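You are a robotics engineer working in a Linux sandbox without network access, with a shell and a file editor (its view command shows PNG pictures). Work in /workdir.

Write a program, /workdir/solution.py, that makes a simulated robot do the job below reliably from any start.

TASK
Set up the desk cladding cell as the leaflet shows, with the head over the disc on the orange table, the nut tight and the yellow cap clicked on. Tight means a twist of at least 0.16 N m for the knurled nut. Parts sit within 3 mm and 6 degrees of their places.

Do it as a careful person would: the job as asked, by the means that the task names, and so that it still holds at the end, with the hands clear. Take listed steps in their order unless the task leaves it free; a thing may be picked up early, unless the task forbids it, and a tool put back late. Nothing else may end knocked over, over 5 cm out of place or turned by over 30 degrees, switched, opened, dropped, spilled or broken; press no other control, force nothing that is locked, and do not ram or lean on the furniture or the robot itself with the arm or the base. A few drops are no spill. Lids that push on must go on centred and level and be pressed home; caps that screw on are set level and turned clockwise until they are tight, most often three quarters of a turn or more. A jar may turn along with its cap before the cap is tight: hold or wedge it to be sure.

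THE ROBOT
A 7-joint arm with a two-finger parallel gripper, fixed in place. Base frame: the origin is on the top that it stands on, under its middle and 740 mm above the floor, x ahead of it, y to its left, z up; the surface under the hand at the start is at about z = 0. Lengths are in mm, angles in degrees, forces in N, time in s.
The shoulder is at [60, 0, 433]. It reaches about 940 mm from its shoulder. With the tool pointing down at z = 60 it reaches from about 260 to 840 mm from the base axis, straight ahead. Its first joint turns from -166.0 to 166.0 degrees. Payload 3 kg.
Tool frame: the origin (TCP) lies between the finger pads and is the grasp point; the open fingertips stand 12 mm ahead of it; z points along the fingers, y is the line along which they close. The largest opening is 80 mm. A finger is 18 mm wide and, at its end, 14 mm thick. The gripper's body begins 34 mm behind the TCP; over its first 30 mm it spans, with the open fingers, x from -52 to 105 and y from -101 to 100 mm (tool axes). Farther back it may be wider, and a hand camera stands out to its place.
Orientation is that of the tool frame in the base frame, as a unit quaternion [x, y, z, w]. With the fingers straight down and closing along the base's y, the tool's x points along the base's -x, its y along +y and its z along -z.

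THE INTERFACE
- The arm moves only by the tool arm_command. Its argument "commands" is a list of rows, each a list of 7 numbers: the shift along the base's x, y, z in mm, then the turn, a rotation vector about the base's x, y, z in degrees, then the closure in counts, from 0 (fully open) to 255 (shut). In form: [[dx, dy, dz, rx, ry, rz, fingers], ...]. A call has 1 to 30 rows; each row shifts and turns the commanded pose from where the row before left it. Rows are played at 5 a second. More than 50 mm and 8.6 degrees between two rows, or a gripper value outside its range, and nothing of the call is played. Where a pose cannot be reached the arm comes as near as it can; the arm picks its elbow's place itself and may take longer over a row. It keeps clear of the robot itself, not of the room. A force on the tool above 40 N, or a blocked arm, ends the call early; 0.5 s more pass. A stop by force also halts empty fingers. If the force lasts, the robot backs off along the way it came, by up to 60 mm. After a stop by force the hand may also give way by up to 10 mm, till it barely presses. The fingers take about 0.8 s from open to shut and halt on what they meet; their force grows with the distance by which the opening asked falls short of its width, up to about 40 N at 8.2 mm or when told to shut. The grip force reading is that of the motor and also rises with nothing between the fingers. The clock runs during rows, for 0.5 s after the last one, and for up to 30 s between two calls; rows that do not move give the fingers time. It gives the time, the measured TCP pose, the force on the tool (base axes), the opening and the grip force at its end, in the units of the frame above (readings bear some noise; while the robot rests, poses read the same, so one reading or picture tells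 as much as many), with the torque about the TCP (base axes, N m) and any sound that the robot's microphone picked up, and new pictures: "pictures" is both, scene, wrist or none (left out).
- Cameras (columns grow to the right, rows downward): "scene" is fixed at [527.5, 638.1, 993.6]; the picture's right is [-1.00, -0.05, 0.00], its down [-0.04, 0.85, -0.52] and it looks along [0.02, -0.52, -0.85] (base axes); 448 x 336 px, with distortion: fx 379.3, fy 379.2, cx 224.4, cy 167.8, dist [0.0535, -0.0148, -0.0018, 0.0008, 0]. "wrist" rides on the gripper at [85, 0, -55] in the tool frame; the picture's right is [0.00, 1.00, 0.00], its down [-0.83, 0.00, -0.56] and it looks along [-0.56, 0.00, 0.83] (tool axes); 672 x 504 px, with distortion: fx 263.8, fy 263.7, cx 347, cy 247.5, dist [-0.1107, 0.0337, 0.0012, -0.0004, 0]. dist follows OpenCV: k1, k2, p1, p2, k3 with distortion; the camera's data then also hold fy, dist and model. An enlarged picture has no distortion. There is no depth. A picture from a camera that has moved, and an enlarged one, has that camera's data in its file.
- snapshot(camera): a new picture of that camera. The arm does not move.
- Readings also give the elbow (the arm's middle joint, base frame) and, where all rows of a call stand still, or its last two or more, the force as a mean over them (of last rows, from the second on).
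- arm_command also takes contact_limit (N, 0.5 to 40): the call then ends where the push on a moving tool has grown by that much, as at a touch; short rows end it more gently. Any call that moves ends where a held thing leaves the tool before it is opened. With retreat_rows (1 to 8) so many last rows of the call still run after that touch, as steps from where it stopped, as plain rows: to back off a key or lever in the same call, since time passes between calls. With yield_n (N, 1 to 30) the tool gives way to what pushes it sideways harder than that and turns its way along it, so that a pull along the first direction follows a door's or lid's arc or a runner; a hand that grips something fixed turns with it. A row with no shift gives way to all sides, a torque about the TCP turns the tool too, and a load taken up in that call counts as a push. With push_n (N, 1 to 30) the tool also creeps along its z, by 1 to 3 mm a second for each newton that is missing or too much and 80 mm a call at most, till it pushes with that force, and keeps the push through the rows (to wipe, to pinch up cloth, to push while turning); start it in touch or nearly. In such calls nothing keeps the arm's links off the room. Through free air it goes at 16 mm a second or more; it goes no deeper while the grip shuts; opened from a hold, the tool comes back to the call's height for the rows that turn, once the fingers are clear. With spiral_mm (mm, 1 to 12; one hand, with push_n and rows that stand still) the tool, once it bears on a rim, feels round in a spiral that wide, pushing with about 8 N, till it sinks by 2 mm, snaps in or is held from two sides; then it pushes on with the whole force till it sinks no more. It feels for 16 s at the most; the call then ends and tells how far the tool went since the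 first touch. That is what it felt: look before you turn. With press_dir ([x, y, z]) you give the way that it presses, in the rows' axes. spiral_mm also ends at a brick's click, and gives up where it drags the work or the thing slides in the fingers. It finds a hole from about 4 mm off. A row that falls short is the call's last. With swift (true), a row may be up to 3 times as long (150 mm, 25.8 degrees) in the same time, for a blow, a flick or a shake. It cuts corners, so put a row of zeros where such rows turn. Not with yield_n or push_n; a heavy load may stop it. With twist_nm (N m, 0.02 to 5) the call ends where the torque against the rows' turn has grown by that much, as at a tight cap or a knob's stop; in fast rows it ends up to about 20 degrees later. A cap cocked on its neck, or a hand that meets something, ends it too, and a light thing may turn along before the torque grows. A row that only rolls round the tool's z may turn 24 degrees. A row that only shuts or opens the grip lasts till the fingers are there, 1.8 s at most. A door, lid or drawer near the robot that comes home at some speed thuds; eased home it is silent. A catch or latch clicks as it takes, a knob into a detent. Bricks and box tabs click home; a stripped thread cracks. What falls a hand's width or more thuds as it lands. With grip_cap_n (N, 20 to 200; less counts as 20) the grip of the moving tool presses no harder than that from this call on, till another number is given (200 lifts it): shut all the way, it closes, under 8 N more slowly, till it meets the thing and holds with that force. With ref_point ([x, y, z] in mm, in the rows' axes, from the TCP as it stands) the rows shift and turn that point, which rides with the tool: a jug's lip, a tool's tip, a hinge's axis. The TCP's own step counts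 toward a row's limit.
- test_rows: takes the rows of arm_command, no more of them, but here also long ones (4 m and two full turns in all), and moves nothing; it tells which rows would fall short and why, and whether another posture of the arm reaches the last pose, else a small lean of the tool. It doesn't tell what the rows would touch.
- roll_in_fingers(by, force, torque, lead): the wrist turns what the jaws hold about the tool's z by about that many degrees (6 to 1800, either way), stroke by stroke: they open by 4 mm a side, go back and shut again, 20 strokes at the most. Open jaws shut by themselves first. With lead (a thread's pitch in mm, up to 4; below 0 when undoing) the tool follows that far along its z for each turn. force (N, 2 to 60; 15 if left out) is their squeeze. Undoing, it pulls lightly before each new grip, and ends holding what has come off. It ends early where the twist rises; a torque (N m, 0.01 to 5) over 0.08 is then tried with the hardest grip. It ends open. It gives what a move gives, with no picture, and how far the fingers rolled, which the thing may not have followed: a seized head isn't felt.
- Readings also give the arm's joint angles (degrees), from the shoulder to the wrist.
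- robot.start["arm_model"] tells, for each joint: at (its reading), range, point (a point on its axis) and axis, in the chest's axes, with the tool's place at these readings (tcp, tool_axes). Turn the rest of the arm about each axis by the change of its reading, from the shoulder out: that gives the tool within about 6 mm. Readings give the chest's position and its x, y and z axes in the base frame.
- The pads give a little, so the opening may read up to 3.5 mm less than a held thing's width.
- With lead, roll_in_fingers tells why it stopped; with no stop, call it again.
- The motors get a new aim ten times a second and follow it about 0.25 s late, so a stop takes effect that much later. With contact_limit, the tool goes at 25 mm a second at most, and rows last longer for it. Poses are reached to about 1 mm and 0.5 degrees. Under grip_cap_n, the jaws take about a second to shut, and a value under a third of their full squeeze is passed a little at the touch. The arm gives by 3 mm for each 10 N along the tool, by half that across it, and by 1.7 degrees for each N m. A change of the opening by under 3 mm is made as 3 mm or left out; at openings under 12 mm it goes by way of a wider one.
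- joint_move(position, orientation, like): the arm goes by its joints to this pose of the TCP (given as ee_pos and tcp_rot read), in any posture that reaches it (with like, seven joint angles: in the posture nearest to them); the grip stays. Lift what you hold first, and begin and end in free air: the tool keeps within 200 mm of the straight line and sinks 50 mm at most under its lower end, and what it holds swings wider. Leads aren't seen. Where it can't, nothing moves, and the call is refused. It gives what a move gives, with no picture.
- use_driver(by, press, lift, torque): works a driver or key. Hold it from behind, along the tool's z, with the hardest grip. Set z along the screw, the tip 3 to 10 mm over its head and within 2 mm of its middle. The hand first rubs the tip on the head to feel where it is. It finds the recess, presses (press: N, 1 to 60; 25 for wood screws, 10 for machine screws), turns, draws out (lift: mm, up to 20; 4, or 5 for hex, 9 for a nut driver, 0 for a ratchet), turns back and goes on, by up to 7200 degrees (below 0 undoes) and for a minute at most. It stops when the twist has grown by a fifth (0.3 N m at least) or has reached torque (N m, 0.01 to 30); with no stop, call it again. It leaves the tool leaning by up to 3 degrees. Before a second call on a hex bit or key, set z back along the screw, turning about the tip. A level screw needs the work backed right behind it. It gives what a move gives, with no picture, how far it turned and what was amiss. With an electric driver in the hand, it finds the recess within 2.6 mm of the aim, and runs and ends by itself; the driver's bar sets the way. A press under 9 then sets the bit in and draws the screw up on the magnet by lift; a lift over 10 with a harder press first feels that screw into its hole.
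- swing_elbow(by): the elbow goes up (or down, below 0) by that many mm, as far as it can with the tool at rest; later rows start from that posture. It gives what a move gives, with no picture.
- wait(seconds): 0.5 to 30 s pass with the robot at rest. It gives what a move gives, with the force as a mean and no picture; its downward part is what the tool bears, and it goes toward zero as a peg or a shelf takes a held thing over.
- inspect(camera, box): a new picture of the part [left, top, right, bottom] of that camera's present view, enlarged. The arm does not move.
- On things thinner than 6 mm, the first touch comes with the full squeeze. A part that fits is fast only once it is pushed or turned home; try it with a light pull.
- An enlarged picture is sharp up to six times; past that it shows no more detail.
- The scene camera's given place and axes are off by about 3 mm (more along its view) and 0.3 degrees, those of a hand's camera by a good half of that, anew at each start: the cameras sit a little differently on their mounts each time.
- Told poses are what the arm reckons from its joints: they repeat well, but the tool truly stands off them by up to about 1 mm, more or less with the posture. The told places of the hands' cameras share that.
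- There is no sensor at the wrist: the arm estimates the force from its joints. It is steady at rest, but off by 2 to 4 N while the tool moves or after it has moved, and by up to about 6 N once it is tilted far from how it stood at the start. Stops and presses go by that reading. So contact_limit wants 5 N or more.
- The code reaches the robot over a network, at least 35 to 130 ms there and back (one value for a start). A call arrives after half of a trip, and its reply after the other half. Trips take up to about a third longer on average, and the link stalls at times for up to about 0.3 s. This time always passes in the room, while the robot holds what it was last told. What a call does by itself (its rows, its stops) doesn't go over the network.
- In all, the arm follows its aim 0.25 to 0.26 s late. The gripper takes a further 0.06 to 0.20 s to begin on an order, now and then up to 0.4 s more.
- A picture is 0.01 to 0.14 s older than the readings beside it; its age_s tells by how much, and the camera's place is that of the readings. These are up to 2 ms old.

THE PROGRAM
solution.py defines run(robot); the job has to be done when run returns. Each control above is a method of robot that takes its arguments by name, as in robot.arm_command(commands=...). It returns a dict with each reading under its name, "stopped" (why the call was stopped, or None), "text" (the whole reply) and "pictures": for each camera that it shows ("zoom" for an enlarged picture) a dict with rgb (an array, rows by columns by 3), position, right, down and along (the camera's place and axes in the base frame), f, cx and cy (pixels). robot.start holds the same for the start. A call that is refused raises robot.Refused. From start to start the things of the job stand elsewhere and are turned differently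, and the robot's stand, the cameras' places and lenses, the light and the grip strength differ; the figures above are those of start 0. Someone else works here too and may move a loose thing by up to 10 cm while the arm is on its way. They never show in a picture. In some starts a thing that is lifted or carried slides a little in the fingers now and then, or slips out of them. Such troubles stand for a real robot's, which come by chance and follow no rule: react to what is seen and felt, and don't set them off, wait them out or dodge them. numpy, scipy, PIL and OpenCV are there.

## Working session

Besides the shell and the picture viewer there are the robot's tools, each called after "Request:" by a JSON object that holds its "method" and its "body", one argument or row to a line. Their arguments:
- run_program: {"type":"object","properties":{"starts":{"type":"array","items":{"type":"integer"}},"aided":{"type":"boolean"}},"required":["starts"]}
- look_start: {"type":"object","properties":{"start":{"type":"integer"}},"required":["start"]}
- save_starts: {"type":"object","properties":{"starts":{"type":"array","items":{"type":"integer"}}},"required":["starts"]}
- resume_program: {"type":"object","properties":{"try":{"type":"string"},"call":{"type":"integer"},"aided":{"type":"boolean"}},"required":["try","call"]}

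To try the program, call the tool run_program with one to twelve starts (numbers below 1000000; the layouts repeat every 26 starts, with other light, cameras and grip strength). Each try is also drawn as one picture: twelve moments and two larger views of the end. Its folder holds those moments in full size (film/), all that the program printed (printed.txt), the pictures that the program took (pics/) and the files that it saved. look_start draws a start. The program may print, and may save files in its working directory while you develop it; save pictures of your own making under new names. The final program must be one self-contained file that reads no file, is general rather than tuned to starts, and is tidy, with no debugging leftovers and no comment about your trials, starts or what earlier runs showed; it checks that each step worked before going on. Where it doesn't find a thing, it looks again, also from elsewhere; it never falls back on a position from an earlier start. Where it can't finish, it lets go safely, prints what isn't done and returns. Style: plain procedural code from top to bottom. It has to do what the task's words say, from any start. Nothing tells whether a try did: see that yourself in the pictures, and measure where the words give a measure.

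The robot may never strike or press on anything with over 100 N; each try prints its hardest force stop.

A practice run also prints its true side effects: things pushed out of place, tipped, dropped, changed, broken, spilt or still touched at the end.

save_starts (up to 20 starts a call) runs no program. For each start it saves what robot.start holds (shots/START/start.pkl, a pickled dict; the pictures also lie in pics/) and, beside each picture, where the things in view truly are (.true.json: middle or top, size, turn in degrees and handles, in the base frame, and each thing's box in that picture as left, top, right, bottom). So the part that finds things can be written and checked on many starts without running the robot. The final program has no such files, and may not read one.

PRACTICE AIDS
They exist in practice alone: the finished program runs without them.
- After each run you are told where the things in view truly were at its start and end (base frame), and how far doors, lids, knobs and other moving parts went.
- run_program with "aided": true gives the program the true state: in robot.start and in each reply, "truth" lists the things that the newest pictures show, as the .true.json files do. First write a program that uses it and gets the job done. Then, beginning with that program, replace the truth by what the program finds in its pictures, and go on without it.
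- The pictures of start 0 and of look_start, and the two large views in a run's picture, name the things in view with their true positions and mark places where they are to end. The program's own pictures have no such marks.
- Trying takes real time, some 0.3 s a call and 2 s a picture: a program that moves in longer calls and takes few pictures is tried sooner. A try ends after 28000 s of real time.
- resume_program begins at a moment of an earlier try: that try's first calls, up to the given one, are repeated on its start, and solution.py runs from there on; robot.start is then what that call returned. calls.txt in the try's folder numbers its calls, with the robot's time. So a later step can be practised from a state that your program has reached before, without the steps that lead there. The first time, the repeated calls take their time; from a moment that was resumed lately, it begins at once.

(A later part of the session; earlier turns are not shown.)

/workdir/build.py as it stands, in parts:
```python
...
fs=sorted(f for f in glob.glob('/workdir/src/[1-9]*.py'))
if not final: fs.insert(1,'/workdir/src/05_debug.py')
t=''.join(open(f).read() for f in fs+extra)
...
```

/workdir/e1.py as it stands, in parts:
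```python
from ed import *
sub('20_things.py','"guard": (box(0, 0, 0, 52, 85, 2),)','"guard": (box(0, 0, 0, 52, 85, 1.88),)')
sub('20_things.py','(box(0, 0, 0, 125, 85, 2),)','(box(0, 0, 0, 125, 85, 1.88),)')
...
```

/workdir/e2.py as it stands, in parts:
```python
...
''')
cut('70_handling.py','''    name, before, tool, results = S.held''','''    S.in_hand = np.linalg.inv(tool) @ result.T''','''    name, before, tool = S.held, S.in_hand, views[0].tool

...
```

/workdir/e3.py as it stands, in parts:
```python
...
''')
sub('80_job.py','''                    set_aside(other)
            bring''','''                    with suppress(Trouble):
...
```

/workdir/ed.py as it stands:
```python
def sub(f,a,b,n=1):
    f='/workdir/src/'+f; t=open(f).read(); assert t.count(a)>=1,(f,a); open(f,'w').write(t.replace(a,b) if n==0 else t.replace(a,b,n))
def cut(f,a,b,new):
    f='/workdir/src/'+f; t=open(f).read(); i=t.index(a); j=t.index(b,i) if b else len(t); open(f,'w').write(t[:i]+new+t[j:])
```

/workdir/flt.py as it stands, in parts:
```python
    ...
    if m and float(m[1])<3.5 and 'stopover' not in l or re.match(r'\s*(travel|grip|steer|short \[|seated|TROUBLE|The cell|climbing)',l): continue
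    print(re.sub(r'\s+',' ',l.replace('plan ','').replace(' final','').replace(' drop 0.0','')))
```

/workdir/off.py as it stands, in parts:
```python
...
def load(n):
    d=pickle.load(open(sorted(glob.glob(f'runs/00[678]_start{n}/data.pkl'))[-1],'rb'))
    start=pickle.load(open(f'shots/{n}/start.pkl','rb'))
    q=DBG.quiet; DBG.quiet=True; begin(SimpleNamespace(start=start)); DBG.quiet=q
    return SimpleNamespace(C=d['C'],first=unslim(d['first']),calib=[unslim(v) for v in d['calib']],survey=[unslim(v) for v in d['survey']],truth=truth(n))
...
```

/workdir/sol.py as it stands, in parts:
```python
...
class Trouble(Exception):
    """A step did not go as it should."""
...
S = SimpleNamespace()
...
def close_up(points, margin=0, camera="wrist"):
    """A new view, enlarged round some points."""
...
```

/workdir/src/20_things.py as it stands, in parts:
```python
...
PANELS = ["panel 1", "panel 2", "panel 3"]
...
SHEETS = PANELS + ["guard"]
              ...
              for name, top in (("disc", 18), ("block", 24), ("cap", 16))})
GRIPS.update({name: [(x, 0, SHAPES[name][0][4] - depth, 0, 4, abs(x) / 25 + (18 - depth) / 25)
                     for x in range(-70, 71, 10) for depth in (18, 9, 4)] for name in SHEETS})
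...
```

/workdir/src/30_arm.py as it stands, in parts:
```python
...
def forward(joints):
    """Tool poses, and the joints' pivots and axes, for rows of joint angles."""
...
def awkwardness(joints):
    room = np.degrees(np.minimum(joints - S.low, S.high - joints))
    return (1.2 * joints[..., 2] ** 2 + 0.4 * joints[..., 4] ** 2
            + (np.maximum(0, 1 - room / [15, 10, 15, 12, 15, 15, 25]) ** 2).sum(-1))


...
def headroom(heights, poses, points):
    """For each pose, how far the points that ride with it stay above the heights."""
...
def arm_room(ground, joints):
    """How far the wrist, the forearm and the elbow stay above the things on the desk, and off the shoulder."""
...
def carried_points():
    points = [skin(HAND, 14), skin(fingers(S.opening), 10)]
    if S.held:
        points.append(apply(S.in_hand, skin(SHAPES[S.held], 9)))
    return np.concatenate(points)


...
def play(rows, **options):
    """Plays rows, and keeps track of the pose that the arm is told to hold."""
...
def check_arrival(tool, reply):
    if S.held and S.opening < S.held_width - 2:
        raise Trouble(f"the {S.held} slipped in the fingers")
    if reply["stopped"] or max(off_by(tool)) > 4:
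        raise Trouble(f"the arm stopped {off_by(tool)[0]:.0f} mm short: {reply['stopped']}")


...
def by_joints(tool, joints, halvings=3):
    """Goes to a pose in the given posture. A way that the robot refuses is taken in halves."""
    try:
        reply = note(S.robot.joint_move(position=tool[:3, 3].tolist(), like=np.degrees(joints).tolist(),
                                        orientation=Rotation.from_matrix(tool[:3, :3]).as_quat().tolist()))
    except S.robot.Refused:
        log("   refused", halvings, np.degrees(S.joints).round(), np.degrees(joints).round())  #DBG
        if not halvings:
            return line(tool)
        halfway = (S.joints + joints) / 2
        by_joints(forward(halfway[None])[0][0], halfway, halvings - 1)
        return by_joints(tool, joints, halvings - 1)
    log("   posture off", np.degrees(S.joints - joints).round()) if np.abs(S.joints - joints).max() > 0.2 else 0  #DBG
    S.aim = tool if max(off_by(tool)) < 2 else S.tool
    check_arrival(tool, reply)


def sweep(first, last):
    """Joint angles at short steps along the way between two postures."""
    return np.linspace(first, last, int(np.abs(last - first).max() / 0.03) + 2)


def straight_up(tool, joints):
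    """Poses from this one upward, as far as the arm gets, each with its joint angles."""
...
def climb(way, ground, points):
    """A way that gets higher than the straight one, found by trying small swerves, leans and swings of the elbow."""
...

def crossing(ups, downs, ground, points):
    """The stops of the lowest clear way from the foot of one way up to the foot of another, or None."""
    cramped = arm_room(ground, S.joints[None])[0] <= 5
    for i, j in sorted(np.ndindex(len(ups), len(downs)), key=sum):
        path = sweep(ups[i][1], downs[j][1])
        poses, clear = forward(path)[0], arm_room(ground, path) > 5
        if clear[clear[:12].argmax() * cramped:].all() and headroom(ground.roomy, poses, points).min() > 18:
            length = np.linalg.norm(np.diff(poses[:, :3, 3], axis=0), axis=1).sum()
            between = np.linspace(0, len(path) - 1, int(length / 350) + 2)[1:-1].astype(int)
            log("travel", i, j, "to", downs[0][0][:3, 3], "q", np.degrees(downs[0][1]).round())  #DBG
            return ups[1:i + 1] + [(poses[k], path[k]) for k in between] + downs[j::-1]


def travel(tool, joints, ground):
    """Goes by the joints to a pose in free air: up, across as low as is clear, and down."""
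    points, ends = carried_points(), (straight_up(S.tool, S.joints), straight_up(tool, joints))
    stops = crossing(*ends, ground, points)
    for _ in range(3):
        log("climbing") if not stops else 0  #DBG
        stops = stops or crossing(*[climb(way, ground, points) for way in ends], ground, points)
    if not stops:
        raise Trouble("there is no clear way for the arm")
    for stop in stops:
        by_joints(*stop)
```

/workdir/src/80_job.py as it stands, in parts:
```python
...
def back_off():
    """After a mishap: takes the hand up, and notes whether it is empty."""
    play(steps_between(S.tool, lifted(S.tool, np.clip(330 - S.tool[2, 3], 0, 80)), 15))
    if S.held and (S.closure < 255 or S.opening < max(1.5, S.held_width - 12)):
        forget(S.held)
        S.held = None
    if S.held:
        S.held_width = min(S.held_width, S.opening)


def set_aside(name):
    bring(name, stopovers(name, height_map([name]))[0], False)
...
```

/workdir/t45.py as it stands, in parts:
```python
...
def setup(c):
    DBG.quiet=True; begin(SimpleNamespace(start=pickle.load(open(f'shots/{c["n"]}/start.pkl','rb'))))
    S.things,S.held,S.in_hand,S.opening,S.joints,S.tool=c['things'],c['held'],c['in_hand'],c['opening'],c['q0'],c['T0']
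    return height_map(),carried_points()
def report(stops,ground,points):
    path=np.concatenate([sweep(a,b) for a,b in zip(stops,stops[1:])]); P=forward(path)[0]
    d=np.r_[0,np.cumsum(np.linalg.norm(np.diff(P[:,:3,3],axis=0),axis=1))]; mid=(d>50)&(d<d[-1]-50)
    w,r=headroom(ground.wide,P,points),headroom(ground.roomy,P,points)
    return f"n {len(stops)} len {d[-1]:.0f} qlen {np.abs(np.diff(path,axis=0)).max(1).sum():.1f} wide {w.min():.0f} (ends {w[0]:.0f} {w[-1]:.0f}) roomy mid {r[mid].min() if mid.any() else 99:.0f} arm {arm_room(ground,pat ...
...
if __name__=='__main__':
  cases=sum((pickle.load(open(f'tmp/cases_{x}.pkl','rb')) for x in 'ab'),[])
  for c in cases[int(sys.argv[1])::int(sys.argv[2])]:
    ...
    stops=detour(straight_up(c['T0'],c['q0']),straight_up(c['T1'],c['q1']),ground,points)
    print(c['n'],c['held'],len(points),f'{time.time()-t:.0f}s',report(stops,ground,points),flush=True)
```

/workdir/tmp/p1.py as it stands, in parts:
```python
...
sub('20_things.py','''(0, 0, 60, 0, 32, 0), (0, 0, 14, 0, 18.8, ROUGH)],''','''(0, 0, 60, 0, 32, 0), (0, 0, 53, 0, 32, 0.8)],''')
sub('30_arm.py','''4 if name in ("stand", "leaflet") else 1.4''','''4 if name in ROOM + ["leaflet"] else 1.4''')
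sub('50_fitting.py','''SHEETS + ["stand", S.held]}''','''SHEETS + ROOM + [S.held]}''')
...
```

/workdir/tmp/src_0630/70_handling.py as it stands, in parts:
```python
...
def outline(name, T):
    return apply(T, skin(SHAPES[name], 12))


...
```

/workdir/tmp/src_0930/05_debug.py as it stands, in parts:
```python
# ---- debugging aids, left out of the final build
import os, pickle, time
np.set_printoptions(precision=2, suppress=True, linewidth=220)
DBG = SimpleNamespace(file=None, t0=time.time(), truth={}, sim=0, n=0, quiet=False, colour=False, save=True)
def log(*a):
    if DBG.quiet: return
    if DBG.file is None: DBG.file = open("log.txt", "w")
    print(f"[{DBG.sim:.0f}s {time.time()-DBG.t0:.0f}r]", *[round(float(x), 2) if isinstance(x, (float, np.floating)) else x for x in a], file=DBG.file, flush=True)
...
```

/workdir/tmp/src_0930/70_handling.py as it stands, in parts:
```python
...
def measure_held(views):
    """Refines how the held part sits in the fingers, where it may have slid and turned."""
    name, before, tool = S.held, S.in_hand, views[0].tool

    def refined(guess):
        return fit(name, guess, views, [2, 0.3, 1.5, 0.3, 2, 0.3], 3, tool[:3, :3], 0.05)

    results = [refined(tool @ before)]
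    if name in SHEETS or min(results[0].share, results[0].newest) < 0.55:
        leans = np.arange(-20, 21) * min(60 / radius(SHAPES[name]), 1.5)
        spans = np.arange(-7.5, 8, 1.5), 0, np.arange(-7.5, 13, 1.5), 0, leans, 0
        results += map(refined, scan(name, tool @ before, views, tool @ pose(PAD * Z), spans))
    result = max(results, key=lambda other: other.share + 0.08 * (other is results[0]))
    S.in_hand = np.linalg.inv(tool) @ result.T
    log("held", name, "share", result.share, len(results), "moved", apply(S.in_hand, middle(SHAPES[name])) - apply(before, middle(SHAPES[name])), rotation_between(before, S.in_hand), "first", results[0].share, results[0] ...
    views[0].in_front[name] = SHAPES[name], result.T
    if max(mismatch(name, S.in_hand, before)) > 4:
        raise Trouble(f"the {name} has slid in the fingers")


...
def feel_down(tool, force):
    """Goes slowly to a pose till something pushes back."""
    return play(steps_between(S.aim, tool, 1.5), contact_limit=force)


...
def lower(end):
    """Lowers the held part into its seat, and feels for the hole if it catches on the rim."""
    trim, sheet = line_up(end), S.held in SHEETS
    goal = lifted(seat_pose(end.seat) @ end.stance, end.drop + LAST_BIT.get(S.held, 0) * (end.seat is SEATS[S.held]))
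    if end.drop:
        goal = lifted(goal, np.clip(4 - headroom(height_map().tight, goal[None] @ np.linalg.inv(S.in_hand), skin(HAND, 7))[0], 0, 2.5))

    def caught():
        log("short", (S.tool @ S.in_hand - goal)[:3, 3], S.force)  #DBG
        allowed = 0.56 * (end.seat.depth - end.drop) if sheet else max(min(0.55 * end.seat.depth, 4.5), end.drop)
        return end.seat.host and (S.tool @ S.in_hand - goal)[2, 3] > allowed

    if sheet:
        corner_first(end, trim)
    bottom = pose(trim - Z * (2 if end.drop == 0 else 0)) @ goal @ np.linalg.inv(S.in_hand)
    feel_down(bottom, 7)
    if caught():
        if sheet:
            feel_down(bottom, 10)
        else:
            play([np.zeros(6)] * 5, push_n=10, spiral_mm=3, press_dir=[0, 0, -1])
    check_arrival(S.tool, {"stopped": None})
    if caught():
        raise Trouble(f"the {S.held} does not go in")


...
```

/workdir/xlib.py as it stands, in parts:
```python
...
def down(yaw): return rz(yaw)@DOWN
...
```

```bash
cd /workdir && python3 - <<'E'
from ed import *
cut('30_arm.py','def crossing(',None,'''def crossing(ups, downs, ground, points):
    """The postures along the lowest clear way from the foot of one way up to the foot of another, or None."""
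    cramped = arm_room(ground, S.joints[None])[0] <= 5
    for i, j in sorted(np.ndindex(len(ups), len(downs)), key=sum):
        path = sweep(ups[i][1], downs[j][1])
        poses, clear = forward(path)[0], arm_room(ground, path) > 5
        if clear[clear[:12].argmax() * cramped:].all() and headroom(ground.roomy, poses, points).min() > 18:
            length = np.linalg.norm(np.diff(poses[:, :3, 3], axis=0), axis=1).sum()
            between = np.linspace(0, len(path) - 1, int(length / 350) + 2)[1:-1].astype(int)
            log("travel", i, j, "to", downs[0][0][:3, 3], "q", np.degrees(downs[0][1]).round())  #DBG
            return [joints for _, joints in ups[:i + 1]] + list(path[between]) + [joints for _, joints in downs[j::-1]]


def strain(first, lasts, ground, points):
    """How long, awkward and cramped the ways from one posture to each of some others are."""
    paths = np.linspace(first, lasts, 3 + int(np.abs(lasts - first).max() / 0.07))
    joints = paths.reshape(-1, 7)
    poses = forward(joints)[0]
    lacks = [6 - headroom(ground.wide, poses, points), 35 - headroom(ground.roomy, poses, points), 10 - arm_room(ground, joints)]
    burden = 1 + awkwardness(joints) + [12, 1.5, 12] @ np.sqrt(np.maximum(lacks, 0))
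    travelled = np.linalg.norm(np.diff(poses[:, :3, 3].reshape(len(paths), -1, 3), axis=0), axis=2).sum(0)
    length = travelled / 200 + np.linalg.norm(lasts - first, axis=1)
    return length * (length + burden.reshape(len(paths), -1).mean(0))


def eased(stops, ground, points):
    """Shifts and drops the stops of a winding way, by trial, to make it short and roomy."""
    for scale in np.geomspace(0.1, 0.02, 30):
        for k in range(len(stops) - 2, 0, -1):
            slack = (stops[k - 1] + stops[k + 1]) / 2 - stops[k]
            tries = stops[k] + S.chance.normal(0, scale, (16, 7)) + S.chance.random((16, 1)) ** 2 * slack
            tries = np.clip([stops[k - 1], stops[k], *tries], S.low, S.high)
            best = sum(strain(stops[k + side], tries, ground, points) for side in (-1, 1)).argmin()
            stops[k:k + 1] = [tries[best]] if best else []
    return stops


def travel(tool, joints, ground):
    """Goes by the joints to a pose in free air: up, across as low as is clear, and down."""
    points, ends = carried_points(), (straight_up(S.tool, S.joints), straight_up(tool, joints))
    stops = crossing(*ends, ground, points)
    for _ in range(4):
        if not stops:
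            log("climbing")  #DBG
            stops = crossing(*[climb(way, ground, points) for way in ends], ground, points)
            stops = stops and eased(stops, ground, points)
    if not stops:
        raise Trouble("there is no clear way for the arm")
    for stop in stops[1:-1]:
        by_joints(forward(stop[None])[0][0], stop)
    by_joints(tool, joints)
''')
sub('30_arm.py','''    except S.robot.Refused:
        log("   refused", halvings, np.degrees(S.joints).round(), np.degrees(joints).round())  #DBG
''','''    except S.robot.Refused:
        log("   refused", halvings, np.degrees(S.joints).round(), np.degrees(joints).round(), sys.exc_info()[1])  #DBG
''')
sub('05_debug.py','import os, pickle, time','import os, pickle, time, sys')
sub('30_arm.py','S.opening < S.held_width - 2:','S.opening < S.held_width - (0.5 if S.held in SHEETS else 2):')
sub('20_things.py','abs(x) / 25 + (18 - depth) / 25)','abs(x) / 25 + (18 - depth) / (25 if name in PANELS else 6))')
sub('70_handling.py','np.arange(-7.5, 13, 1.5), 0, leans, 0','np.arange(-7.5, 23, 1.5), 0, leans, 0')
E
python3 build.py
cat > t46.py <<'E'
from t45 import setup, report
from off import *
cases=sum((pickle.load(open(f'tmp/cases_{x}.pkl','rb')) for x in 'ab'),[])
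cases=[c for c in cases if c['held']=='guard' or c['T1'][2,3]>400]
for c in cases[int(sys.argv[1])::int(sys.argv[2])]:
    ground,points=setup(c); t=time.time(); ends=straight_up(c['T0'],c['q0']),straight_up(c['T1'],c['q1'])
    for i in range(3):
        stops=crossing(*[climb(way, ground, points) for way in ends], ground, points)
        if stops: break
    if not stops: print(c['n'],c['held'],'NO WAY'); continue
    stops=eased(stops,ground,points)
    print(c['n'],c['held'],i,f'{time.time()-t:.0f}s',report(stops,ground,points),flush=True)
E
python3 t46.py 0 2 > tmp/a.txt & python3 t46.py 1 2 > tmp/b.txt; wait; cat tmp/a.txt tmp/b.txt
```

```text
20 guard 0 5s n 7 len 707 qlen 2.7 wide 4 (ends 20 50) roomy mid 25 arm 31 awk 3.9 lean 27 zmax 272
21 guard 0 6s n 9 len 740 qlen 3.0 wide 20 (ends 20 50) roomy mid 27 arm 21 awk 1.7 lean 25 zmax 328
23 guard 0 7s n 9 len 819 qlen 3.4 wide 20 (ends 20 22) roomy mid 14 arm 4 awk 2.3 lean 33 zmax 285
24 guard 0 9s n 10 len 638 qlen 4.6 wide 20 (ends 20 50) roomy mid 32 arm 65 awk 0.4 lean 15 zmax 332
25 guard 0 6s n 6 len 466 qlen 3.4 wide 20 (ends 20 50) roomy mid 35 arm 56 awk 0.7 lean 10 zmax 230
2 guard 0 4s n 8 len 423 qlen 2.0 wide 20 (ends 20 50) roomy mid 36 arm 71 awk 1.7 lean 18 zmax 234
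1 guard 0 8s n 10 len 497 qlen 3.9 wide 20 (ends 20 50) roomy mid 35 arm 28 awk 1.6 lean 44 zmax 276
5 guard 0 7s n 10 len 510 qlen 3.4 wide 16 (ends 20 50) roomy mid 25 arm 25 awk 1.6 lean 36 zmax 268
11 guard 0 8s n 9 len 711 qlen 3.7 wide 20 (ends 20 22) roomy mid 33 arm 6 awk 2.6 lean 31 zmax 316
14 guard 0 10s n 9 len 433 qlen 4.4 wide 20 (ends 20 50) roomy mid 35 arm 34 awk 1.2 lean 38 zmax 239
19 guard 0 8s n 8 len 640 qlen 4.2 wide -270 (ends 20 -270) roomy mid 27 arm 43 awk 4.0 lean 28 zmax 303
9 guard 0 0s n 2 len 64 qlen 0.2 wide 20 (ends 20 50) roomy mid 99 arm 88 awk 1.0 lean 20 zmax 109
9 None 0 6s n 5 len 319 qlen 1.7 wide 23 (ends 23 161) roomy mid 56 arm 61 awk 0.9 lean 23 zmax 405
20 None 0 3s n 6 len 372 qlen 2.3 wide 43 (ends 43 161) roomy mid 35 arm 16 awk 3.1 lean 35 zmax 405
21 None 0 3s n 6 len 316 qlen 2.0 wide 40 (ends 45 160) roomy mid 35 arm 21 awk 1.6 lean 20 zmax 404
23 None 0 3s n 6 len 440 qlen 2.6 wide 8 (ends 14 160) roomy mid 3 arm 13 awk 2.1 lean 23 zmax 404
24 None 0 2s n 4 len 299 qlen 1.1 wide 45 (ends 45 286) roomy mid 36 arm 75 awk 0.4 lean 18 zmax 404
25 None 0 1s n 4 len 297 qlen 0.9 wide 44 (ends 44 281) roomy mid 33 arm 99 awk 0.2 lean 16 zmax 404
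2 None 0 2s n 5 len 337 qlen 1.4 wide 44 (ends 45 259) roomy mid 45 arm 71 awk 1.6 lean 29 zmax 404
1 None 0 2s n 5 len 305 qlen 1.8 wide 52 (ends 58 161) roomy mid 38 arm 31 awk 1.6 lean 24 zmax 405
5 None 0 4s n 5 len 309 qlen 1.8 wide 46 (ends 58 160) roomy mid 40 arm 28 awk 1.6 lean 21 zmax 404
11 None 0 4s n 8 len 424 qlen 2.5 wide 14 (ends 14 160) roomy mid 34 arm 10 awk 2.2 lean 28 zmax 404
14 None 0 2s n 5 len 324 qlen 2.0 wide 45 (ends 45 161) roomy mid 49 arm 51 awk 1.1 lean 17 zmax 405
19 None 0 4s n 7 len 453 qlen 2.6 wide -265 (ends -265 176) roomy mid 25 arm 5 awk 3.1 lean 31 zmax 404
9 guard 0 8s n 13 len 743 qlen 3.1 wide -26 (ends 20 -26) roomy mid 9 arm 40 awk 2.3 lean 16 zmax 320
```

```bash
cd /workdir && (python3 fake.py 20 21 23 24 25 1 2 9 > tmp/a.txt 2>&1 &  python3 fake.py 0 3 4 7 8 19 14 12 > tmp/b.txt 2>&1; wait); cat tmp/a.txt tmp/b.txt | grep -E "== start|plan guard|plan block|TROUBLE|Gave|Not done|short row|time|Error" | sed 's/^\[.*r\] //' | tr -s ' '
```

```text
Still running in the background as job /tmp/bash_jobs.1000/87d9e545d364 (pid 10607).
```

```bash
cat /tmp/bash_jobs.1000/87d9e545d364/stdout | sed 's/askew \[0, 0\]//; s/plan //; s/final //; s/drop 0.0//'
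```

```text
== start 20
block to cell cost 1.19 0.26 0.92 grip [ 0. 0. 18.] leans [10, 10]  
guard to rack cost 1.38 0.7 0.68 grip [ 0. 0. 34.] leans [20, 20]  
guard to plate cost 6.81 0.7 5.71 grip [10. 0. 34.] leans [10, 10]  
time 76
== start 21
block to cell cost 0.68 0.12 0.56 grip [ 0. 0. 18.] leans [0, 0]  
guard to rack cost 1.35 0.66 0.69 grip [ 0. 0. 34.] leans [20, 20]  
guard to plate cost 4.29 0.86 2.63 grip [20. 0. 34.] leans [0, 0]  
time 82
== start 23
block to cell cost 0.83 0.0 0.83 grip [ 0. 0. 18.] leans [0, 0]  
block to cell cost 0.83 0.0 0.83 grip [ 0. 0. 18.] leans [0, 0]  
guard to rack cost 1.27 0.63 0.63 grip [ 0. 0. 34.] leans [20, 20]  
guard to plate cost 4.73 0.68 3.24 grip [20. 0. 34.] leans [0, 0]  
time 113
== start 24
block to cell cost 2.03 0.0 0.03 grip [ 0. 0. 25.5] leans [0, 0]  
guard to rack cost 0.95 0.38 0.57 grip [ 0. 0. 34.] leans [10, 10]  
guard to plate cost 2.9 0.5 1.59 grip [20. 0. 34.] leans [0, 0]  
time 77
== start 25
block to cell cost 0.01 0.01 0.0 grip [ 0. 0. 18.] leans [0, 0]  
block to cell cost 0.01 0.01 0.0 grip [ 0. 0. 18.] leans [0, 0]  
guard to rack cost 0.2 0.0 0.2 grip [ 0. 0. 34.] leans [0, 0]  
guard to plate cost 2.27 0.28 1.59 grip [10. 0. 34.] leans [10, 10]  
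time 94
== start 1
block to cell cost 0.57 0.0 0.57 grip [ 0. 0. 18.] leans [0, 0]  
guard to rack cost 1.49 0.71 0.78 grip [ 0. 0. 34.] leans [20, 20]  
guard to plate cost 7.17 0.92 2.72 grip [30. 0. 48.] leans [0, 0]  drop 11.4
time 74
== start 2
block to cell cost 1.57 0.63 0.64 grip [ 0. 0. 21.5] leans [20, 20]  
guard to rack cost 0.51 0.26 0.25 grip [ 0. 0. 34.] leans [10, 10]  
guard to plate cost 3.52 0.1 2.62 grip [20. 0. 34.] leans [0, 0]  
time 63
== start 9
block to cell cost 0.53 0.01 0.52 grip [ 0. 0. 18.] leans [0, 0]  
guard to rack cost 2.75 1.18 1.57 grip [ 0. 0. 34.] leans [20, 20]  
guard to plate cost 5.89 3.14 1.96 grip [20. 0. 34.] leans [0, 0]  
time 79
== start 0
block to cell cost 0.69 0.24 0.45 grip [ 0. 0. 18.] leans [10, 10]  
guard to rack cost 0.91 0.36 0.54 grip [ 0. 0. 34.] leans [10, 10]  
guard to plate cost 2.87 0.48 1.59 grip [20. 0. 34.] leans [0, 0]  
time 68
== start 3
block to cell cost 0.0 0.0 0.0 grip [ 0. 0. 18.] leans [0, 0]  
guard to rack cost 0.85 0.33 0.53 grip [ 0. 0. 34.] leans [10, 10]  
guard to plate cost 2.74 0.45 1.49 grip [20. 0. 34.] leans [0, 0]  
time 67
== start 4
block to cell cost 0.0 0.0 0.0 grip [ 0. 0. 18.] leans [0, 0]  
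guard to rack cost 0.99 0.36 0.63 grip [ 0. 0. 34.] leans [10, 10]  
guard to plate cost 2.8 0.55 1.45 grip [20. 0. 34.] leans [0, 0]  
time 96
== start 7
block to cell cost 1.57 1.32 0.25 grip [ 0. 0. 18.] leans [10, 10]  
guard to rack cost 0.5 0.25 0.25 grip [ 0. 0. 34.] leans [10, 10]  
guard to plate cost 2.84 0.64 1.8 grip [10. 0. 34.] leans [10, 10]  
time 81
== start 8
block to cell cost 0.01 0.01 0.0 grip [ 0. 0. 18.] leans [1, 0]  
guard to rack cost 0.2 0.0 0.2 grip [ 0. 0. 34.] leans [0, 0]  
guard to plate cost 2.27 0.28 1.59 grip [10. 0. 34.] leans [10, 10]  
time 120
== start 19
block to cell cost 2.05 0.0 2.05 grip [ 0. 0. 18.] leans [0, 0]  
guard to rack cost 1.52 0.81 0.71 grip [ 0. 0. 34.] leans [20, 20]  
guard to plate cost 9.09 0.32 4.03 grip [-60. 0. 48.] leans [0, 0]  drop 11.4
time 90
== start 14
block to cell cost 0.34 0.0 0.34 grip [ 0. 0. 18.] leans [0, 0]  
guard to rack cost 1.25 0.62 0.63 grip [ 0. 0. 34.] leans [20, 20]  
guard to plate cost 3.66 0.68 2.18 grip [20. 0. 34.] leans [0, 0]  
time 73
== start 12
block to cell cost 0.0 0.0 0.0 grip [ 0. 0. 18.] leans [0, 0]  
guard to rack cost 1.61 0.74 0.87 grip [ 0. 0. 34.] leans [20, 20]  
guard to plate cost 3.32 1.13 1.39 grip [20. 0. 34.] leans [0, 0]  
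time 82
```

```bash
cd /workdir && python3 - <<'E'
from ed import *
sub('70_handling.py','''    feel_down(bottom, 7)
    if caught():
        if sheet:
            feel_down(bottom, 10)
        else:
            play([np.zeros(6)] * 5, push_n=10, spiral_mm=3, press_dir=[0, 0, -1])
''','''    feel_down(bottom, 7)
    if caught():
        feel_down(bottom, 10)
    if caught() and not sheet:
        play([np.zeros(6)] * 5, push_n=10, spiral_mm=3, press_dir=[0, 0, -1])
''')
sub('80_job.py','''    """After a mishap: takes the hand up, and notes whether it is empty."""''','''    """After a mishap: takes the hand up, and notes whether it is empty, or else how the part sits in it now."""''')
sub('80_job.py','''        S.held_width = min(S.held_width, S.opening)
''','''        S.held_width = min(S.held_width, S.opening)
        with suppress(Trouble):
            measure_held([close_up(outline(S.held, S.tool @ S.in_hand), 30, camera) for camera in ("wrist", "scene")])
''')
E
python3 build.py
```

```text
(no output)
```

Request:
{"method": "run_program", "body": {
  "starts": [46,47,50,30,31,34,52,54,61],
  "aided": true
}}

```text
start 46: the program ran to its end; ended at 722 s after 385 calls; force stops 0; side effects: none; picture: runs/029_start46/film.png
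truly, at the start (base frame, mm): workpiece disc middle [391.0, -40.0, 9.0], turned 134.0 degrees; small die block middle [198.0, -455.0, 12.0], turned 147.0 degrees; height collar middle [633.0, -161.0, 11.0], turned -67.0 degrees; head arm middle [720.0, -345.0, 11.0], turned 112.0 degrees; powder nozzle middle [615.0, -436.0, 43.0], turned 55.0 degrees; head body middle [324.0, -390.0, 24.0], turned 130.0 degrees; lens barrel middle [415.0, -189.0, 22.0], turned 162.0 degrees; green screen panel middle [-33.0, -275.0, 69.0], turned -90.0 degrees; green screen panel middle [-89.0, -275.0, 69.0], turned -90.0 degrees; green screen panel middle [23.0, -275.0, 69.0], turned -90.0 degrees; gold spatter guard middle [79.0, -275.0, 32.0], turned -90.0 degrees; knurled nut middle [566.0, -232.0, 8.0], turned -11.0 degrees; yellow dust cap middle [481.0, -143.0, 8.0], turned -117.0 degrees
truly, at the end (base frame, mm): workpiece disc middle [287.0, -238.0, 47.0], turned 119.0 degrees; small die block middle [208.0, -238.0, 50.0], turned -180.0 degrees; height collar middle [287.0, -318.0, 111.0], turned -129.0 degrees; head arm middle [288.0, -278.0, 132.0], turned 180.0 degrees; powder nozzle middle [288.0, -239.0, 111.0], turned 55.0 degrees; head body middle [288.0, -238.0, 168.0], turned 150.0 degrees; lens barrel middle [288.0, -237.0, 204.0], turned 150.0 degrees; green screen panel middle [251.0, -358.0, 71.0], turned -180.0 degrees; green screen panel middle [-89.0, -275.0, 69.0], turned -90.0 degrees; green screen panel middle [355.0, -261.0, 71.0], turned -90.0 degrees; gold spatter guard middle [0.0, -279.0, 18.0], turned -90.0 degrees; knurled nut middle [288.0, -318.0, 152.0], turned -134.0 degrees; yellow dust cap middle [288.0, -237.0, 226.0], turned -73.0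 degrees
Gave up: the guard is nowhere to be seen
Not done: panel 3, guard

start 47: the program ran to its end; ended at 869 s after 459 calls; force stops 0; side effects: none; picture: runs/029_start47/film.png
truly, at the start (base frame, mm): workpiece disc middle [445.0, -209.0, 9.0], turned -126.0 degrees; small die block middle [376.0, -105.0, 12.0], turned -71.0 degrees; height collar middle [605.0, -125.0, 11.0], turned -24.0 degrees; head arm middle [758.0, -375.0, 11.0], turned -51.0 degrees; powder nozzle middle [760.0, -216.0, 43.0], turned -21.0 degrees; head body middle [529.0, -154.0, 24.0], turned -112.0 degrees; lens barrel middle [502.0, -427.0, 22.0], turned 144.0 degrees; green screen panel middle [17.0, -275.0, 69.0], turned -90.0 degrees; green screen panel middle [-39.0, -275.0, 69.0], turned -90.0 degrees; green screen panel middle [73.0, -275.0, 69.0], turned -90.0 degrees; gold spatter guard middle [129.0, -275.0, 32.0], turned -90.0 degrees; knurled nut middle [703.0, -205.0, 8.0], turned 2.0 degrees; yellow dust cap middle [660.0, -30.0, 8.0], turned 109.0 degrees
truly, at the end (base frame, mm): workpiece disc middle [338.0, -238.0, 47.0], turned 111.0 degrees; small die block middle [258.0, -238.0, 50.0], turned -180.0 degrees; height collar middle [338.0, -319.0, 111.0], turned -77.0 degrees; head arm middle [338.0, -278.0, 132.0], turned 180.0 degrees; powder nozzle middle [339.0, -239.0, 111.0], turned -94.0 degrees; head body middle [339.0, -238.0, 168.0], turned -25.0 degrees; lens barrel middle [339.0, -237.0, 204.0], turned 133.0 degrees; green screen panel middle [300.0, -358.0, 71.0], turned 180.0 degrees; green screen panel middle [195.0, -260.0, 71.0], turned -90.0 degrees; green screen panel middle [405.0, -260.0, 71.0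], turned -90.0 degrees; gold spatter guard middle [300.0, -162.0, 34.0], turned 180.0 degrees; knurled nut middle [338.0, -318.0, 152.0], turned 12.0 degrees; yellow dust cap middle [339.0, -236.0, 226.0], turned 73.0 degrees
The cell is set up.

start 50: the program ran to its end; ended at 1017 s after 547 calls; force stops 0; side effects: none; picture: runs/029_start50/film.png
truly, at the start (base frame, mm): workpiece disc middle [681.0, 417.0, 9.0], turned 163.0 degrees; small die block middle [647.0, 12.0, 12.0], turned 161.0 degrees; height collar middle [282.0, 74.0, 11.0], turned -171.0 degrees; head arm middle [785.0, 324.0, 11.0], turned -129.0 degrees; powder nozzle middle [690.0, 201.0, 43.0], turned 169.0 degrees; head body middle [546.0, -151.0, 24.0], turned -85.0 degrees; lens barrel middle [620.0, 331.0, 22.0], turned -1.0 degrees; green screen panel middle [277.0, -182.0, 69.0], turned -45.0 degrees; green screen panel middle [238.0, -222.0, 69.0], turned -45.0 degrees; green screen panel middle [317.0, -143.0, 69.0], turned -45.0 degrees; gold spatter guard middle [356.0, -103.0, 32.0], turned -45.0 degrees; knurled nut middle [404.0, 271.0, 8.0], turned 17.0 degrees; yellow dust cap middle [811.0, 135.0, 8.0], turned -75.0 degrees
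truly, at the end (base frame, mm): workpiece disc middle [478.0, 71.0, 47.0], turned -126.0 degrees; small die block middle [421.0, 14.0, 50.0], turned 45.0 degrees; height collar middle [534.0, 14.0, 111.0], turned -167.0 degrees; head arm middle [506.0, 43.0, 132.0], turned 45.0 degrees; powder nozzle middle [479.0, 71.0, 111.0], turned 31.0 degrees; head body middle [478.0, 72.0, 168.0], turned 6.0 degrees; lens barrel middle [478.0, 72.0, 204.0], turned 28.0 degrees; green screen panel middle [536.0, -41.0, 71.0], turned -135.0 degrees; green screen panel middle [393.0, -46.0, 71.0], turned -45.0 degrees; green screen panel middle [541.0, 102.0, 71.0], turned -45.0 degrees; gold spatter guard middle [397.0, 98.0, 34.0], turned -135.0 degrees; knurled nut middle [535.0, 14.0, 152.0], turned -122.0 degrees; yellow dust cap middle [477.0, 72.0, 226.0], turned 82.0 degrees
The cell is set up.

start 30: the program ran to its end; ended at 571 s after 346 calls; force stops 0; side effects: cell nut on the floor; picture: runs/029_start30/film.png
truly, at the start (base frame, mm): workpiece disc middle [305.0, 498.0, 9.0], turned 34.0 degrees; small die block middle [477.0, 367.0, 12.0], turned 119.0 degrees; height collar middle [125.0, 364.0, 11.0], turned 143.0 degrees; head arm middle [282.0, 659.0, 11.0], turned 4.0 degrees; powder nozzle middle [359.0, 629.0, 13.0], turned -149.0 degrees; head body middle [38.0, 522.0, 24.0], turned -136.0 degrees; lens barrel middle [192.0, 567.0, 22.0], turned 162.0 degrees; green screen panel middle [325.0, 67.0, 69.0], turned 0.0 degrees; green screen panel middle [325.0, 11.0, 69.0], turned 0.0 degrees; green screen panel middle [325.0, 123.0, 69.0], turned 0.0 degrees; gold spatter guard middle [325.0, 179.0, 32.0], turned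 0.0 degrees; knurled nut middle [471.0, 550.0, 8.0], turned -153.0 degrees; yellow dust cap middle [137.0, 635.0, 8.0], turned 147.0 degrees
truly, at the end (base frame, mm): workpiece disc middle [288.0, 388.0, 47.0], turned 176.0 degrees; small die block middle [288.0, 308.0, 50.0], turned 90.0 degrees; height collar middle [368.0, 387.0, 111.0], turned -119.0 degrees; head arm middle [328.0, 388.0, 132.0], turned -90.0 degrees; powder nozzle middle [359.0, 629.0, 13.0], turned -149.0 degrees; head body middle [38.0, 522.0, 24.0], turned -136.0 degrees; lens barrel middle [191.0, 568.0, 22.0], turned 164.0 degrees; green screen panel middle [325.0, 67.0, 69.0], turned 0.0 degrees; green screen panel middle [325.0, 11.0, 69.0], turned 0.0 degrees; green screen panel middle [325.0, 123.0, 69.0], turned 0.0 degrees; gold spatter guard middle [325.0, 179.0, 32.0], turned 0.0 degrees; yellow dust cap middle [137.0, 635.0, 8.0], turned 147.0 degrees
Gave up: the nut is nowhere to be seen
Not done: nut, nozzle, body, lens, cap, panel 1, panel 2, panel 3, guard

start 31: the program ran to its end; ended at 912 s after 464 calls; force stops 0; side effects: none; picture: runs/029_start31/film.png
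truly, at the start (base frame, mm): workpiece disc middle [349.0, 721.0, 9.0], turned 84.0 degrees; small die block middle [251.0, 421.0, 12.0], turned 82.0 degrees; height collar middle [419.0, 654.0, 11.0], turned 0.0 degrees; head arm middle [284.0, 589.0, 11.0], turned 90.0 degrees; powder nozzle middle [303.0, 426.0, 28.0], turned 82.0 degrees; head body middle [86.0, 432.0, 24.0], turned 47.0 degrees; lens barrel middle [523.0, 287.0, 22.0], turned 135.0 degrees; green screen panel middle [325.0, -33.0, 69.0], turned 0.0 degrees; green screen panel middle [325.0, -89.0, 69.0], turned 0.0 degrees; green screen panel middle [325.0, 23.0, 69.0], turned 0.0 degrees; gold spatter guard middle [325.0, 79.0, 32.0], turned 0.0 degrees; knurled nut middle [159.0, 408.0, 8.0], turned -88.0 degrees; yellow dust cap middle [266.0, 528.0, 8.0], turned -77.0 degrees
truly, at the end (base frame, mm): workpiece disc middle [288.0, 289.0, 47.0], turned -119.0 degrees; small die block middle [288.0, 208.0, 50.0], turned 90.0 degrees; height collar middle [367.0, 288.0, 111.0], turned 127.0 degrees; head arm middle [328.0, 288.0, 132.0], turned -90.0 degrees; powder nozzle middle [289.0, 287.0, 111.0], turned -60.0 degrees; head body middle [288.0, 287.0, 168.0], turned 43.0 degrees; lens barrel middle [288.0, 287.0, 204.0], turned -123.0 degrees; green screen panel middle [408.0, 250.0, 71.0], turned -90.0 degrees; green screen panel middle [310.0, 145.0, 71.0], turned 0.0 degrees; green screen panel middle [311.0, 355.0, 71.0], turned 0.0 degrees; gold spatter guard middle [212.0, 251.0, 34.0], turned -90.0 degrees; knurled nut middle [368.0, 288.0, 152.0], turned 78.0 degrees; yellow dust cap middle [287.0, 287.0, 226.0], turned -52.0 degrees
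The cell is set up.

start 34: the program ran to its end; ended at 686 s after 209 calls; force stops 0; side effects: none; picture: runs/029_start34/film.png
truly, at the start (base frame, mm): workpiece disc middle [655.0, 485.0, 9.0], turned 45.0 degrees; small die block middle [644.0, 303.0, 12.0], turned 6.0 degrees; height collar middle [422.0, 330.0, 11.0], turned 133.0 degrees; head arm middle [737.0, 245.0, 11.0], turned -42.0 degrees; powder nozzle middle [672.0, 46.0, 43.0], turned -137.0 degrees; head body middle [824.0, 154.0, 24.0], turned 68.0 degrees; lens barrel middle [411.0, 222.0, 22.0], turned -129.0 degrees; green screen panel middle [348.0, -112.0, 69.0], turned -45.0 degrees; green screen panel middle [308.0, -151.0, 69.0], turned -45.0 degrees; green screen panel middle [388.0, -72.0, 69.0], turned -45.0 degrees; gold spatter guard middle [427.0, -32.0, 32.0], turned -45.0 degrees; knurled nut middle [628.0, 9.0, 8.0], turned 49.0 degrees; yellow dust cap middle [483.0, 301.0, 8.0], turned 97.0 degrees
truly, at the end (base frame, mm): workpiece disc middle [724.0, 544.0, 9.0], turned 47.0 degrees; small die block middle [644.0, 303.0, 12.0], turned 6.0 degrees; height collar middle [422.0, 330.0, 11.0], turned 133.0 degrees; head arm middle [737.0, 245.0, 11.0], turned -42.0 degrees; powder nozzle middle [672.0, 46.0, 43.0], turned -137.0 degrees; head body middle [824.0, 154.0, 24.0], turned 68.0 degrees; lens barrel middle [411.0, 222.0, 22.0], turned -129.0 degrees; green screen panel middle [348.0, -112.0, 69.0], turned -45.0 degrees; green screen panel middle [308.0, -151.0, 69.0], turned -45.0 degrees; green screen panel middle [388.0, -72.0, 69.0], turned -45.0 degrees; gold spatter guard middle [427.0, -32.0, 32.0], turned -45.0 degrees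; knurled nut middle [628.0, 9.0, 8.0], turned 49.0 degrees; yellow dust cap middle [483.0, 301.0, 8.0], turned 97.0 degrees
Gave up: the disc could not be put in its place
Not done: disc, block, collar, arm, nut, nozzle, body, lens, cap, panel 1, panel 2, panel 3, guard

start 52: the program ran to its end; ended at 1000 s after 548 calls; force stops 0; side effects: none; picture: runs/029_start52/film.png
truly, at the start (base frame, mm): workpiece disc middle [571.0, 160.0, 9.0], turned 64.0 degrees; small die block middle [788.0, 310.0, 12.0], turned 57.0 degrees; height collar middle [670.0, -109.0, 11.0], turned 56.0 degrees; head arm middle [667.0, 284.0, 11.0], turned 40.0 degrees; powder nozzle middle [588.0, -25.0, 43.0], turned -173.0 degrees; head body middle [483.0, 335.0, 24.0], turned 131.0 degrees; lens barrel middle [663.0, 83.0, 26.0], turned -135.0 degrees; green screen panel middle [277.0, -182.0, 69.0], turned -45.0 degrees; green screen panel middle [238.0, -222.0, 69.0], turned -45.0 degrees; green screen panel middle [317.0, -143.0, 69.0], turned -45.0 degrees; gold spatter guard middle [356.0, -103.0, 32.0], turned -45.0 degrees; knurled nut middle [580.0, 247.0, 8.0], turned -36.0 degrees; yellow dust cap middle [367.0, 295.0, 8.0], turned 176.0 degrees
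truly, at the end (base frame, mm): workpiece disc middle [479.0, 71.0, 47.0], turned -139.0 degrees; small die block middle [421.0, 14.0, 50.0], turned 45.0 degrees; height collar middle [535.0, 15.0, 111.0], turned -172.0 degrees; head arm middle [506.0, 43.0, 132.0], turned -135.0 degrees; powder nozzle middle [479.0, 70.0, 111.0], turned -60.0 degrees; head body middle [478.0, 71.0, 168.0], turned 175.0 degrees; lens barrel middle [477.0, 71.0, 204.0], turned 103.0 degrees; green screen panel middle [536.0, -42.0, 71.0], turned -135.0 degrees; green screen panel middle [393.0, -47.0, 71.0], turned -45.0 degrees; green screen panel middle [541.0, 104.0, 71.0], turned -45.0 degrees; gold spatter guard middle [398.0, 98.0, 34.0], turned -135.0 degrees; knurled nut middle [535.0, 14.0, 152.0], turned 85.0 degrees; yellow dust cap middle [477.0, 71.0, 226.0], turned -53.0 degrees
The cell is set up.

start 54: the program ran to its end; ended at 817 s after 437 calls; force stops 0; side effects: none; picture: runs/029_start54/film.png
truly, at the start (base frame, mm): workpiece disc middle [402.0, -166.0, 9.0], turned -6.0 degrees; small die block middle [574.0, -287.0, 12.0], turned 97.0 degrees; height collar middle [693.0, -389.0, 11.0], turned -151.0 degrees; head arm middle [692.0, -130.0, 11.0], turned 156.0 degrees; powder nozzle middle [498.0, -250.0, 43.0], turned 4.0 degrees; head body middle [565.0, -487.0, 24.0], turned -104.0 degrees; lens barrel middle [437.0, -319.0, 22.0], turned -7.0 degrees; green screen panel middle [-33.0, -325.0, 69.0], turned -90.0 degrees; green screen panel middle [-89.0, -325.0, 69.0], turned -90.0 degrees; green screen panel middle [23.0, -325.0, 69.0], turned -90.0 degrees; gold spatter guard middle [79.0, -325.0, 32.0],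 turned -90.0 degrees; knurled nut middle [648.0, -251.0, 8.0], turned 144.0 degrees; yellow dust cap middle [550.0, -158.0, 8.0], turned 143.0 degrees; leaflet middle [548.0, -635.0, 133.0], turned -180.0 degrees
truly, at the end (base frame, mm): workpiece disc middle [288.0, -287.0, 47.0], turned 36.0 degrees; small die block middle [208.0, -288.0, 50.0], turned 180.0 degrees; height collar middle [288.0, -368.0, 111.0], turned -144.0 degrees; head arm middle [288.0, -328.0, 132.0], turned 180.0 degrees; powder nozzle middle [288.0, -289.0, 111.0], turned 67.0 degrees; head body middle [288.0, -288.0, 168.0], turned 13.0 degrees; lens barrel middle [287.0, -287.0, 204.0], turned 68.0 degrees; green screen panel middle [250.0, -408.0, 71.0], turned 180.0 degrees; green screen panel middle [145.0, -309.0, 71.0], turned -90.0 degrees; green screen panel middle [355.0, -310.0, 71.0], turned -90.0 degrees; gold spatter guard middle [250.0, -212.0, 34.0], turned -180.0 degrees; knurled nut middle [288.0, -368.0, 152.0], turned -10.0 degrees; yellow dust cap middle [287.0, -287.0, 226.0], turned -164.0 degrees
The cell is set up.

start 61: the program ran to its end; ended at 861 s after 434 calls; force stops 0; side effects: none; picture: runs/029_start61/film.png
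truly, at the start (base frame, mm): workpiece disc middle [247.0, 453.0, 9.0], turned -1.0 degrees; small die block middle [71.0, 638.0, 12.0], turned 1.0 degrees; height collar middle [414.0, 254.0, 11.0], turned -125.0 degrees; head arm middle [300.0, 765.0, 11.0], turned 132.0 degrees; powder nozzle middle [146.0, 407.0, 43.0], turned -18.0 degrees; head body middle [426.0, 547.0, 24.0], turned 28.0 degrees; lens barrel middle [141.0, 642.0, 22.0], turned -53.0 degrees; green screen panel middle [275.0, 17.0, 69.0], turned 0.0 degrees; green screen panel middle [275.0, -39.0, 69.0], turned 0.0 degrees; green screen panel middle [275.0, 73.0, 69.0], turned 0.0 degrees; gold spatter guard middle [275.0, 129.0, 32.0], turned 0.0 degrees; knurled nut middle [196.0, 571.0, 8.0], turned -72.0 degrees; yellow dust cap middle [107.0, 401.0, 8.0], turned -48.0 degrees
truly, at the end (base frame, mm): workpiece disc middle [239.0, 339.0, 47.0], turned 103.0 degrees; small die block middle [238.0, 258.0, 50.0], turned 90.0 degrees; height collar middle [318.0, 338.0, 111.0], turned 167.0 degrees; head arm middle [278.0, 338.0, 132.0], turned -90.0 degrees; powder nozzle middle [239.0, 338.0, 111.0], turned 30.0 degrees; head body middle [238.0, 338.0, 168.0], turned 131.0 degrees; lens barrel middle [238.0, 338.0, 204.0], turned -71.0 degrees; green screen panel middle [358.0, 299.0, 71.0], turned -90.0 degrees; green screen panel middle [259.0, 195.0, 71.0], turned 0.0 degrees; green screen panel middle [259.0, 405.0, 71.0], turned 180.0 degrees; gold spatter guard middle [162.0, 300.0, 34.0], turned -90.0 degrees; knurled nut middle [318.0, 338.0, 152.0], turned 160.0 degrees; yellow dust cap middle [237.0, 338.0, 226.0], turned -14.0 degrees
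The cell is set up.
```

```bash
cd /workdir; python3 lg.py 029_start46 -v 685:722 | grep -v ' view ' | cut -c1-190; python3 lg.py 029_start34 | grep -v -E 'check|guess' | head -30
```

```text
== 029_start46
688 . [329.7 -306.2 335.0] F [2.0 -0.4 -0.9] op 15.8 0.1 q [-43 -12 -1 147 -16 53 58]
688 travel 0 0 to [78.25 -275.64 112.75] q [-87. 15. 1. 162. 3. 23. 1.]
690 . [203.6 -329.2 208.6] F [2.1 -1.6 0.2] op 15.8 0.1 q [-62 2 -3 154 -6 38 29]
691 . [78.3 -275.7 113.3] F [2.4 -1.5 0.1] op 15.8 0.2 q [-86 15 0 162 4 23 0]
691 part guard share 0.62 0.82 moved [0.24 -0. -0.] [0. 0.6 -0.]
693 . [78.9 -275.9 72.8] F [2.2 -0.6 -0.5] op 15.8 0.1 q [-85 25 -1 159 4 16 1]
693 part guard share 0.56 0.8 moved [0.06 -0. -0.] [0. 0.05 -0.02]
696 . [79.0 -276.0 43.2] F [2.8 -1.4 -0.4] op 15.8 0.1 q [-85 32 0 156 5 12 0]
697 . [79.1 -275.8 42.9] F [3.3 -1.2 -0.4] op 3.8 26.5 q [-85 32 0 156 5 12 0]
697 grip guard 4 3.8 [3.3 -1.2 -0.4]
698 . [78.6 -275.3 78.6] F [1.8 0.3 -1.8] op 3.8 27.2 q [-84 23 -1 160 4 17 1]
698 truth gold spatter guard [79.0 -274.0 68.0] yaw -90.0 tilt 1
698 travel 0 1 to [22.25 -275.66 108.91] q [-96. 16. -1. 161. -6. 22. -2.]
700 . [31.0 -279.5 143.4] F [1.7 0.3 0.6] op 0.0 21.2 q [-92 8 -3 163 -2 28 -3] stopped: the held thing left the tool
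700 truth gold spatter guard [0.0 -279.0 18.0] yaw -90.0 tilt 112
700 TROUBLE the guard slipped in the fingers
701 . [31.7 -278.4 222.5] F [2.3 0.2 -0.9] op 0.0 21.2 q [-91 -10 -4 165 -3 45 -2]
701 travel 0 0 to [-43.73 -349.96 307.8] q [-113. -6. 1. 143. 14. 68. -33.]
703 . [-43.7 -350.4 308.5] F [1.5 -0.4 1.2] op 0.0 21.5 q [-108 -6 -4 143 13 68 -33]
703 host rack share 0.44 moved [0.58 -1. -0.16] [0.13 0.26 0.12]
703 register rack 0.46 [5.06 2.39 1.86] [0.45 0.46 0.43]
703 at seat guard rack [0.26 0.26 0.24 0.25] [0.05 0.37 -0.85] [-0.01 -0. 0.07]
703 travel 0 0 to [-99.23 -326.59 312.8] q [-122. -8. 1. 145. 12. 67. -41.]
708 . [-98.9 -326.2 313.0] F [1.8 -0.2 -1.8] op 0.0 20.8 q [-122 -8 1 145 12 67 -41]
708 host rack share 0.42 moved [-0.01 1.14 0.2] [0.01 0.03 -0.08]
708 register rack 0.44 [-0.6 -0.27 2.1] [0.44 0.43 0.41]
708 at seat guard rack [0.32 0.33 0.31 0.29] [0.38 1.35 -0.89] [-0.37 0.15 -0.13]
708 travel 0 0 to [-150.7 -302.05 317.52] q [-130. -10. 1. 145. 11. 65. -49.]
712 . [-151.1 -302.2 317.4] F [1.1 -2.0 0.7] op 0.0 20.7 q [-125 -9 -4 145 10 65 -48]
712 host rack share 0.46 moved [-0.63 -0.38 0.61] [-0.02 0.19 -0.02]
712 register rack 0.41 [-1.81 0.13 1.87] [0.41 0.4 0.41]
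712 at seat guard rack [0.3 0.28 0.27 0.27] [-0.21 0. -2.24] [0.1 -0.21 0.42]
712 travel 0 0 to [249.56 -327.61 404.33] q [-64. -19. 0. 141. 8. 73. 23.]
718 . [43.6 -376.0 360.9] F [1.8 -1.4 -1.1] op 0.0 20.7 q [-92 -14 -4 143 8 69 -12]
719 . [249.6 -327.4 404.6] F [2.1 -1.1 -0.5] op 0.0 21.1 q [-62 -19 -1 141 7 72 24]
721 . [249.1 -327.6 404.5] F [1.9 -1.3 -0.5] op 0.0 20.4 q [-62 -19 -1 141 7 72 24]
722 . [249.1 -327.6 404.5] F [2.0 -1.3 -0.6] op 0.0 20.9 q [-62 -19 -1 141 7 72 24]
722 FINAL disc [-1.4 0.4 -0.6] tilt 0; block [-0.4 0.3 -0.6] tilt 0; collar [-1.2 0.4 -0.6] tilt 1; arm [-0.3 0.4 -1.6] tilt 1; nut [-0.2 0.6 -0.1] tilt 0; nozzle [-0.4 -0.6 -2.6] tilt 1; bo
== 029_start34
17 calibration 0.72 [-0.38 0.51 -3.79 -0.07 0.11 0.08] [88.21 -0.18 -57.32]
20 posture off [15. 0. -15. -0. -0. 0. 0.]
36 register plate 0.73 [1.49 -7.1 2.84] [0.73 0.48 0.51]
36 register plate 0.73 [0.01 -0.01 0.11] [0.73 0.5 0.44]
74 closer nozzle [672.01 46.38 42.91] views 22 3 [(0.61 99) (0.63 135)]
74 found nozzle [671.86 45.83 43.47] TRUE-EST [0.1 0.2 -0.5] tilt 180/179.8
74 plan disc to cell final cost 0.0 0.0 0.0 grip [0. 0. 17.] leans [0 0] askew [0 0] drop 0.0
99 part disc share 0.25 0.25 moved [18.19 4.4 -9.6] [-3.96 6.33 -0.15]
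99 TROUBLE the disc is not where it was
122 TROUBLE there is no way to take the disc
174 TROUBLE there is no way to take the disc
228 TROUBLE there is no way to take the disc
280 TROUBLE there is no way to take the disc
333 TROUBLE there is no way to take the disc
387 TROUBLE there is no way to take the disc
440 TROUBLE there is no way to take the disc
492 TROUBLE there is no way to take the disc
544 TROUBLE there is no way to take the disc
598 TROUBLE there is no way to take the disc
651 TROUBLE there is no way to take the disc
686 FINAL disc [175. 402.2 -38.] tilt 0; block [151.5 217.9 -38.] tilt 0; collar [-183.7 244.7 -100.] tilt 0; arm [159.7 131.5 -122.] tilt 0; nut [22.2 -76.2 -143.5] tilt 0; nozzle [123. -95.8 -70.] t
```

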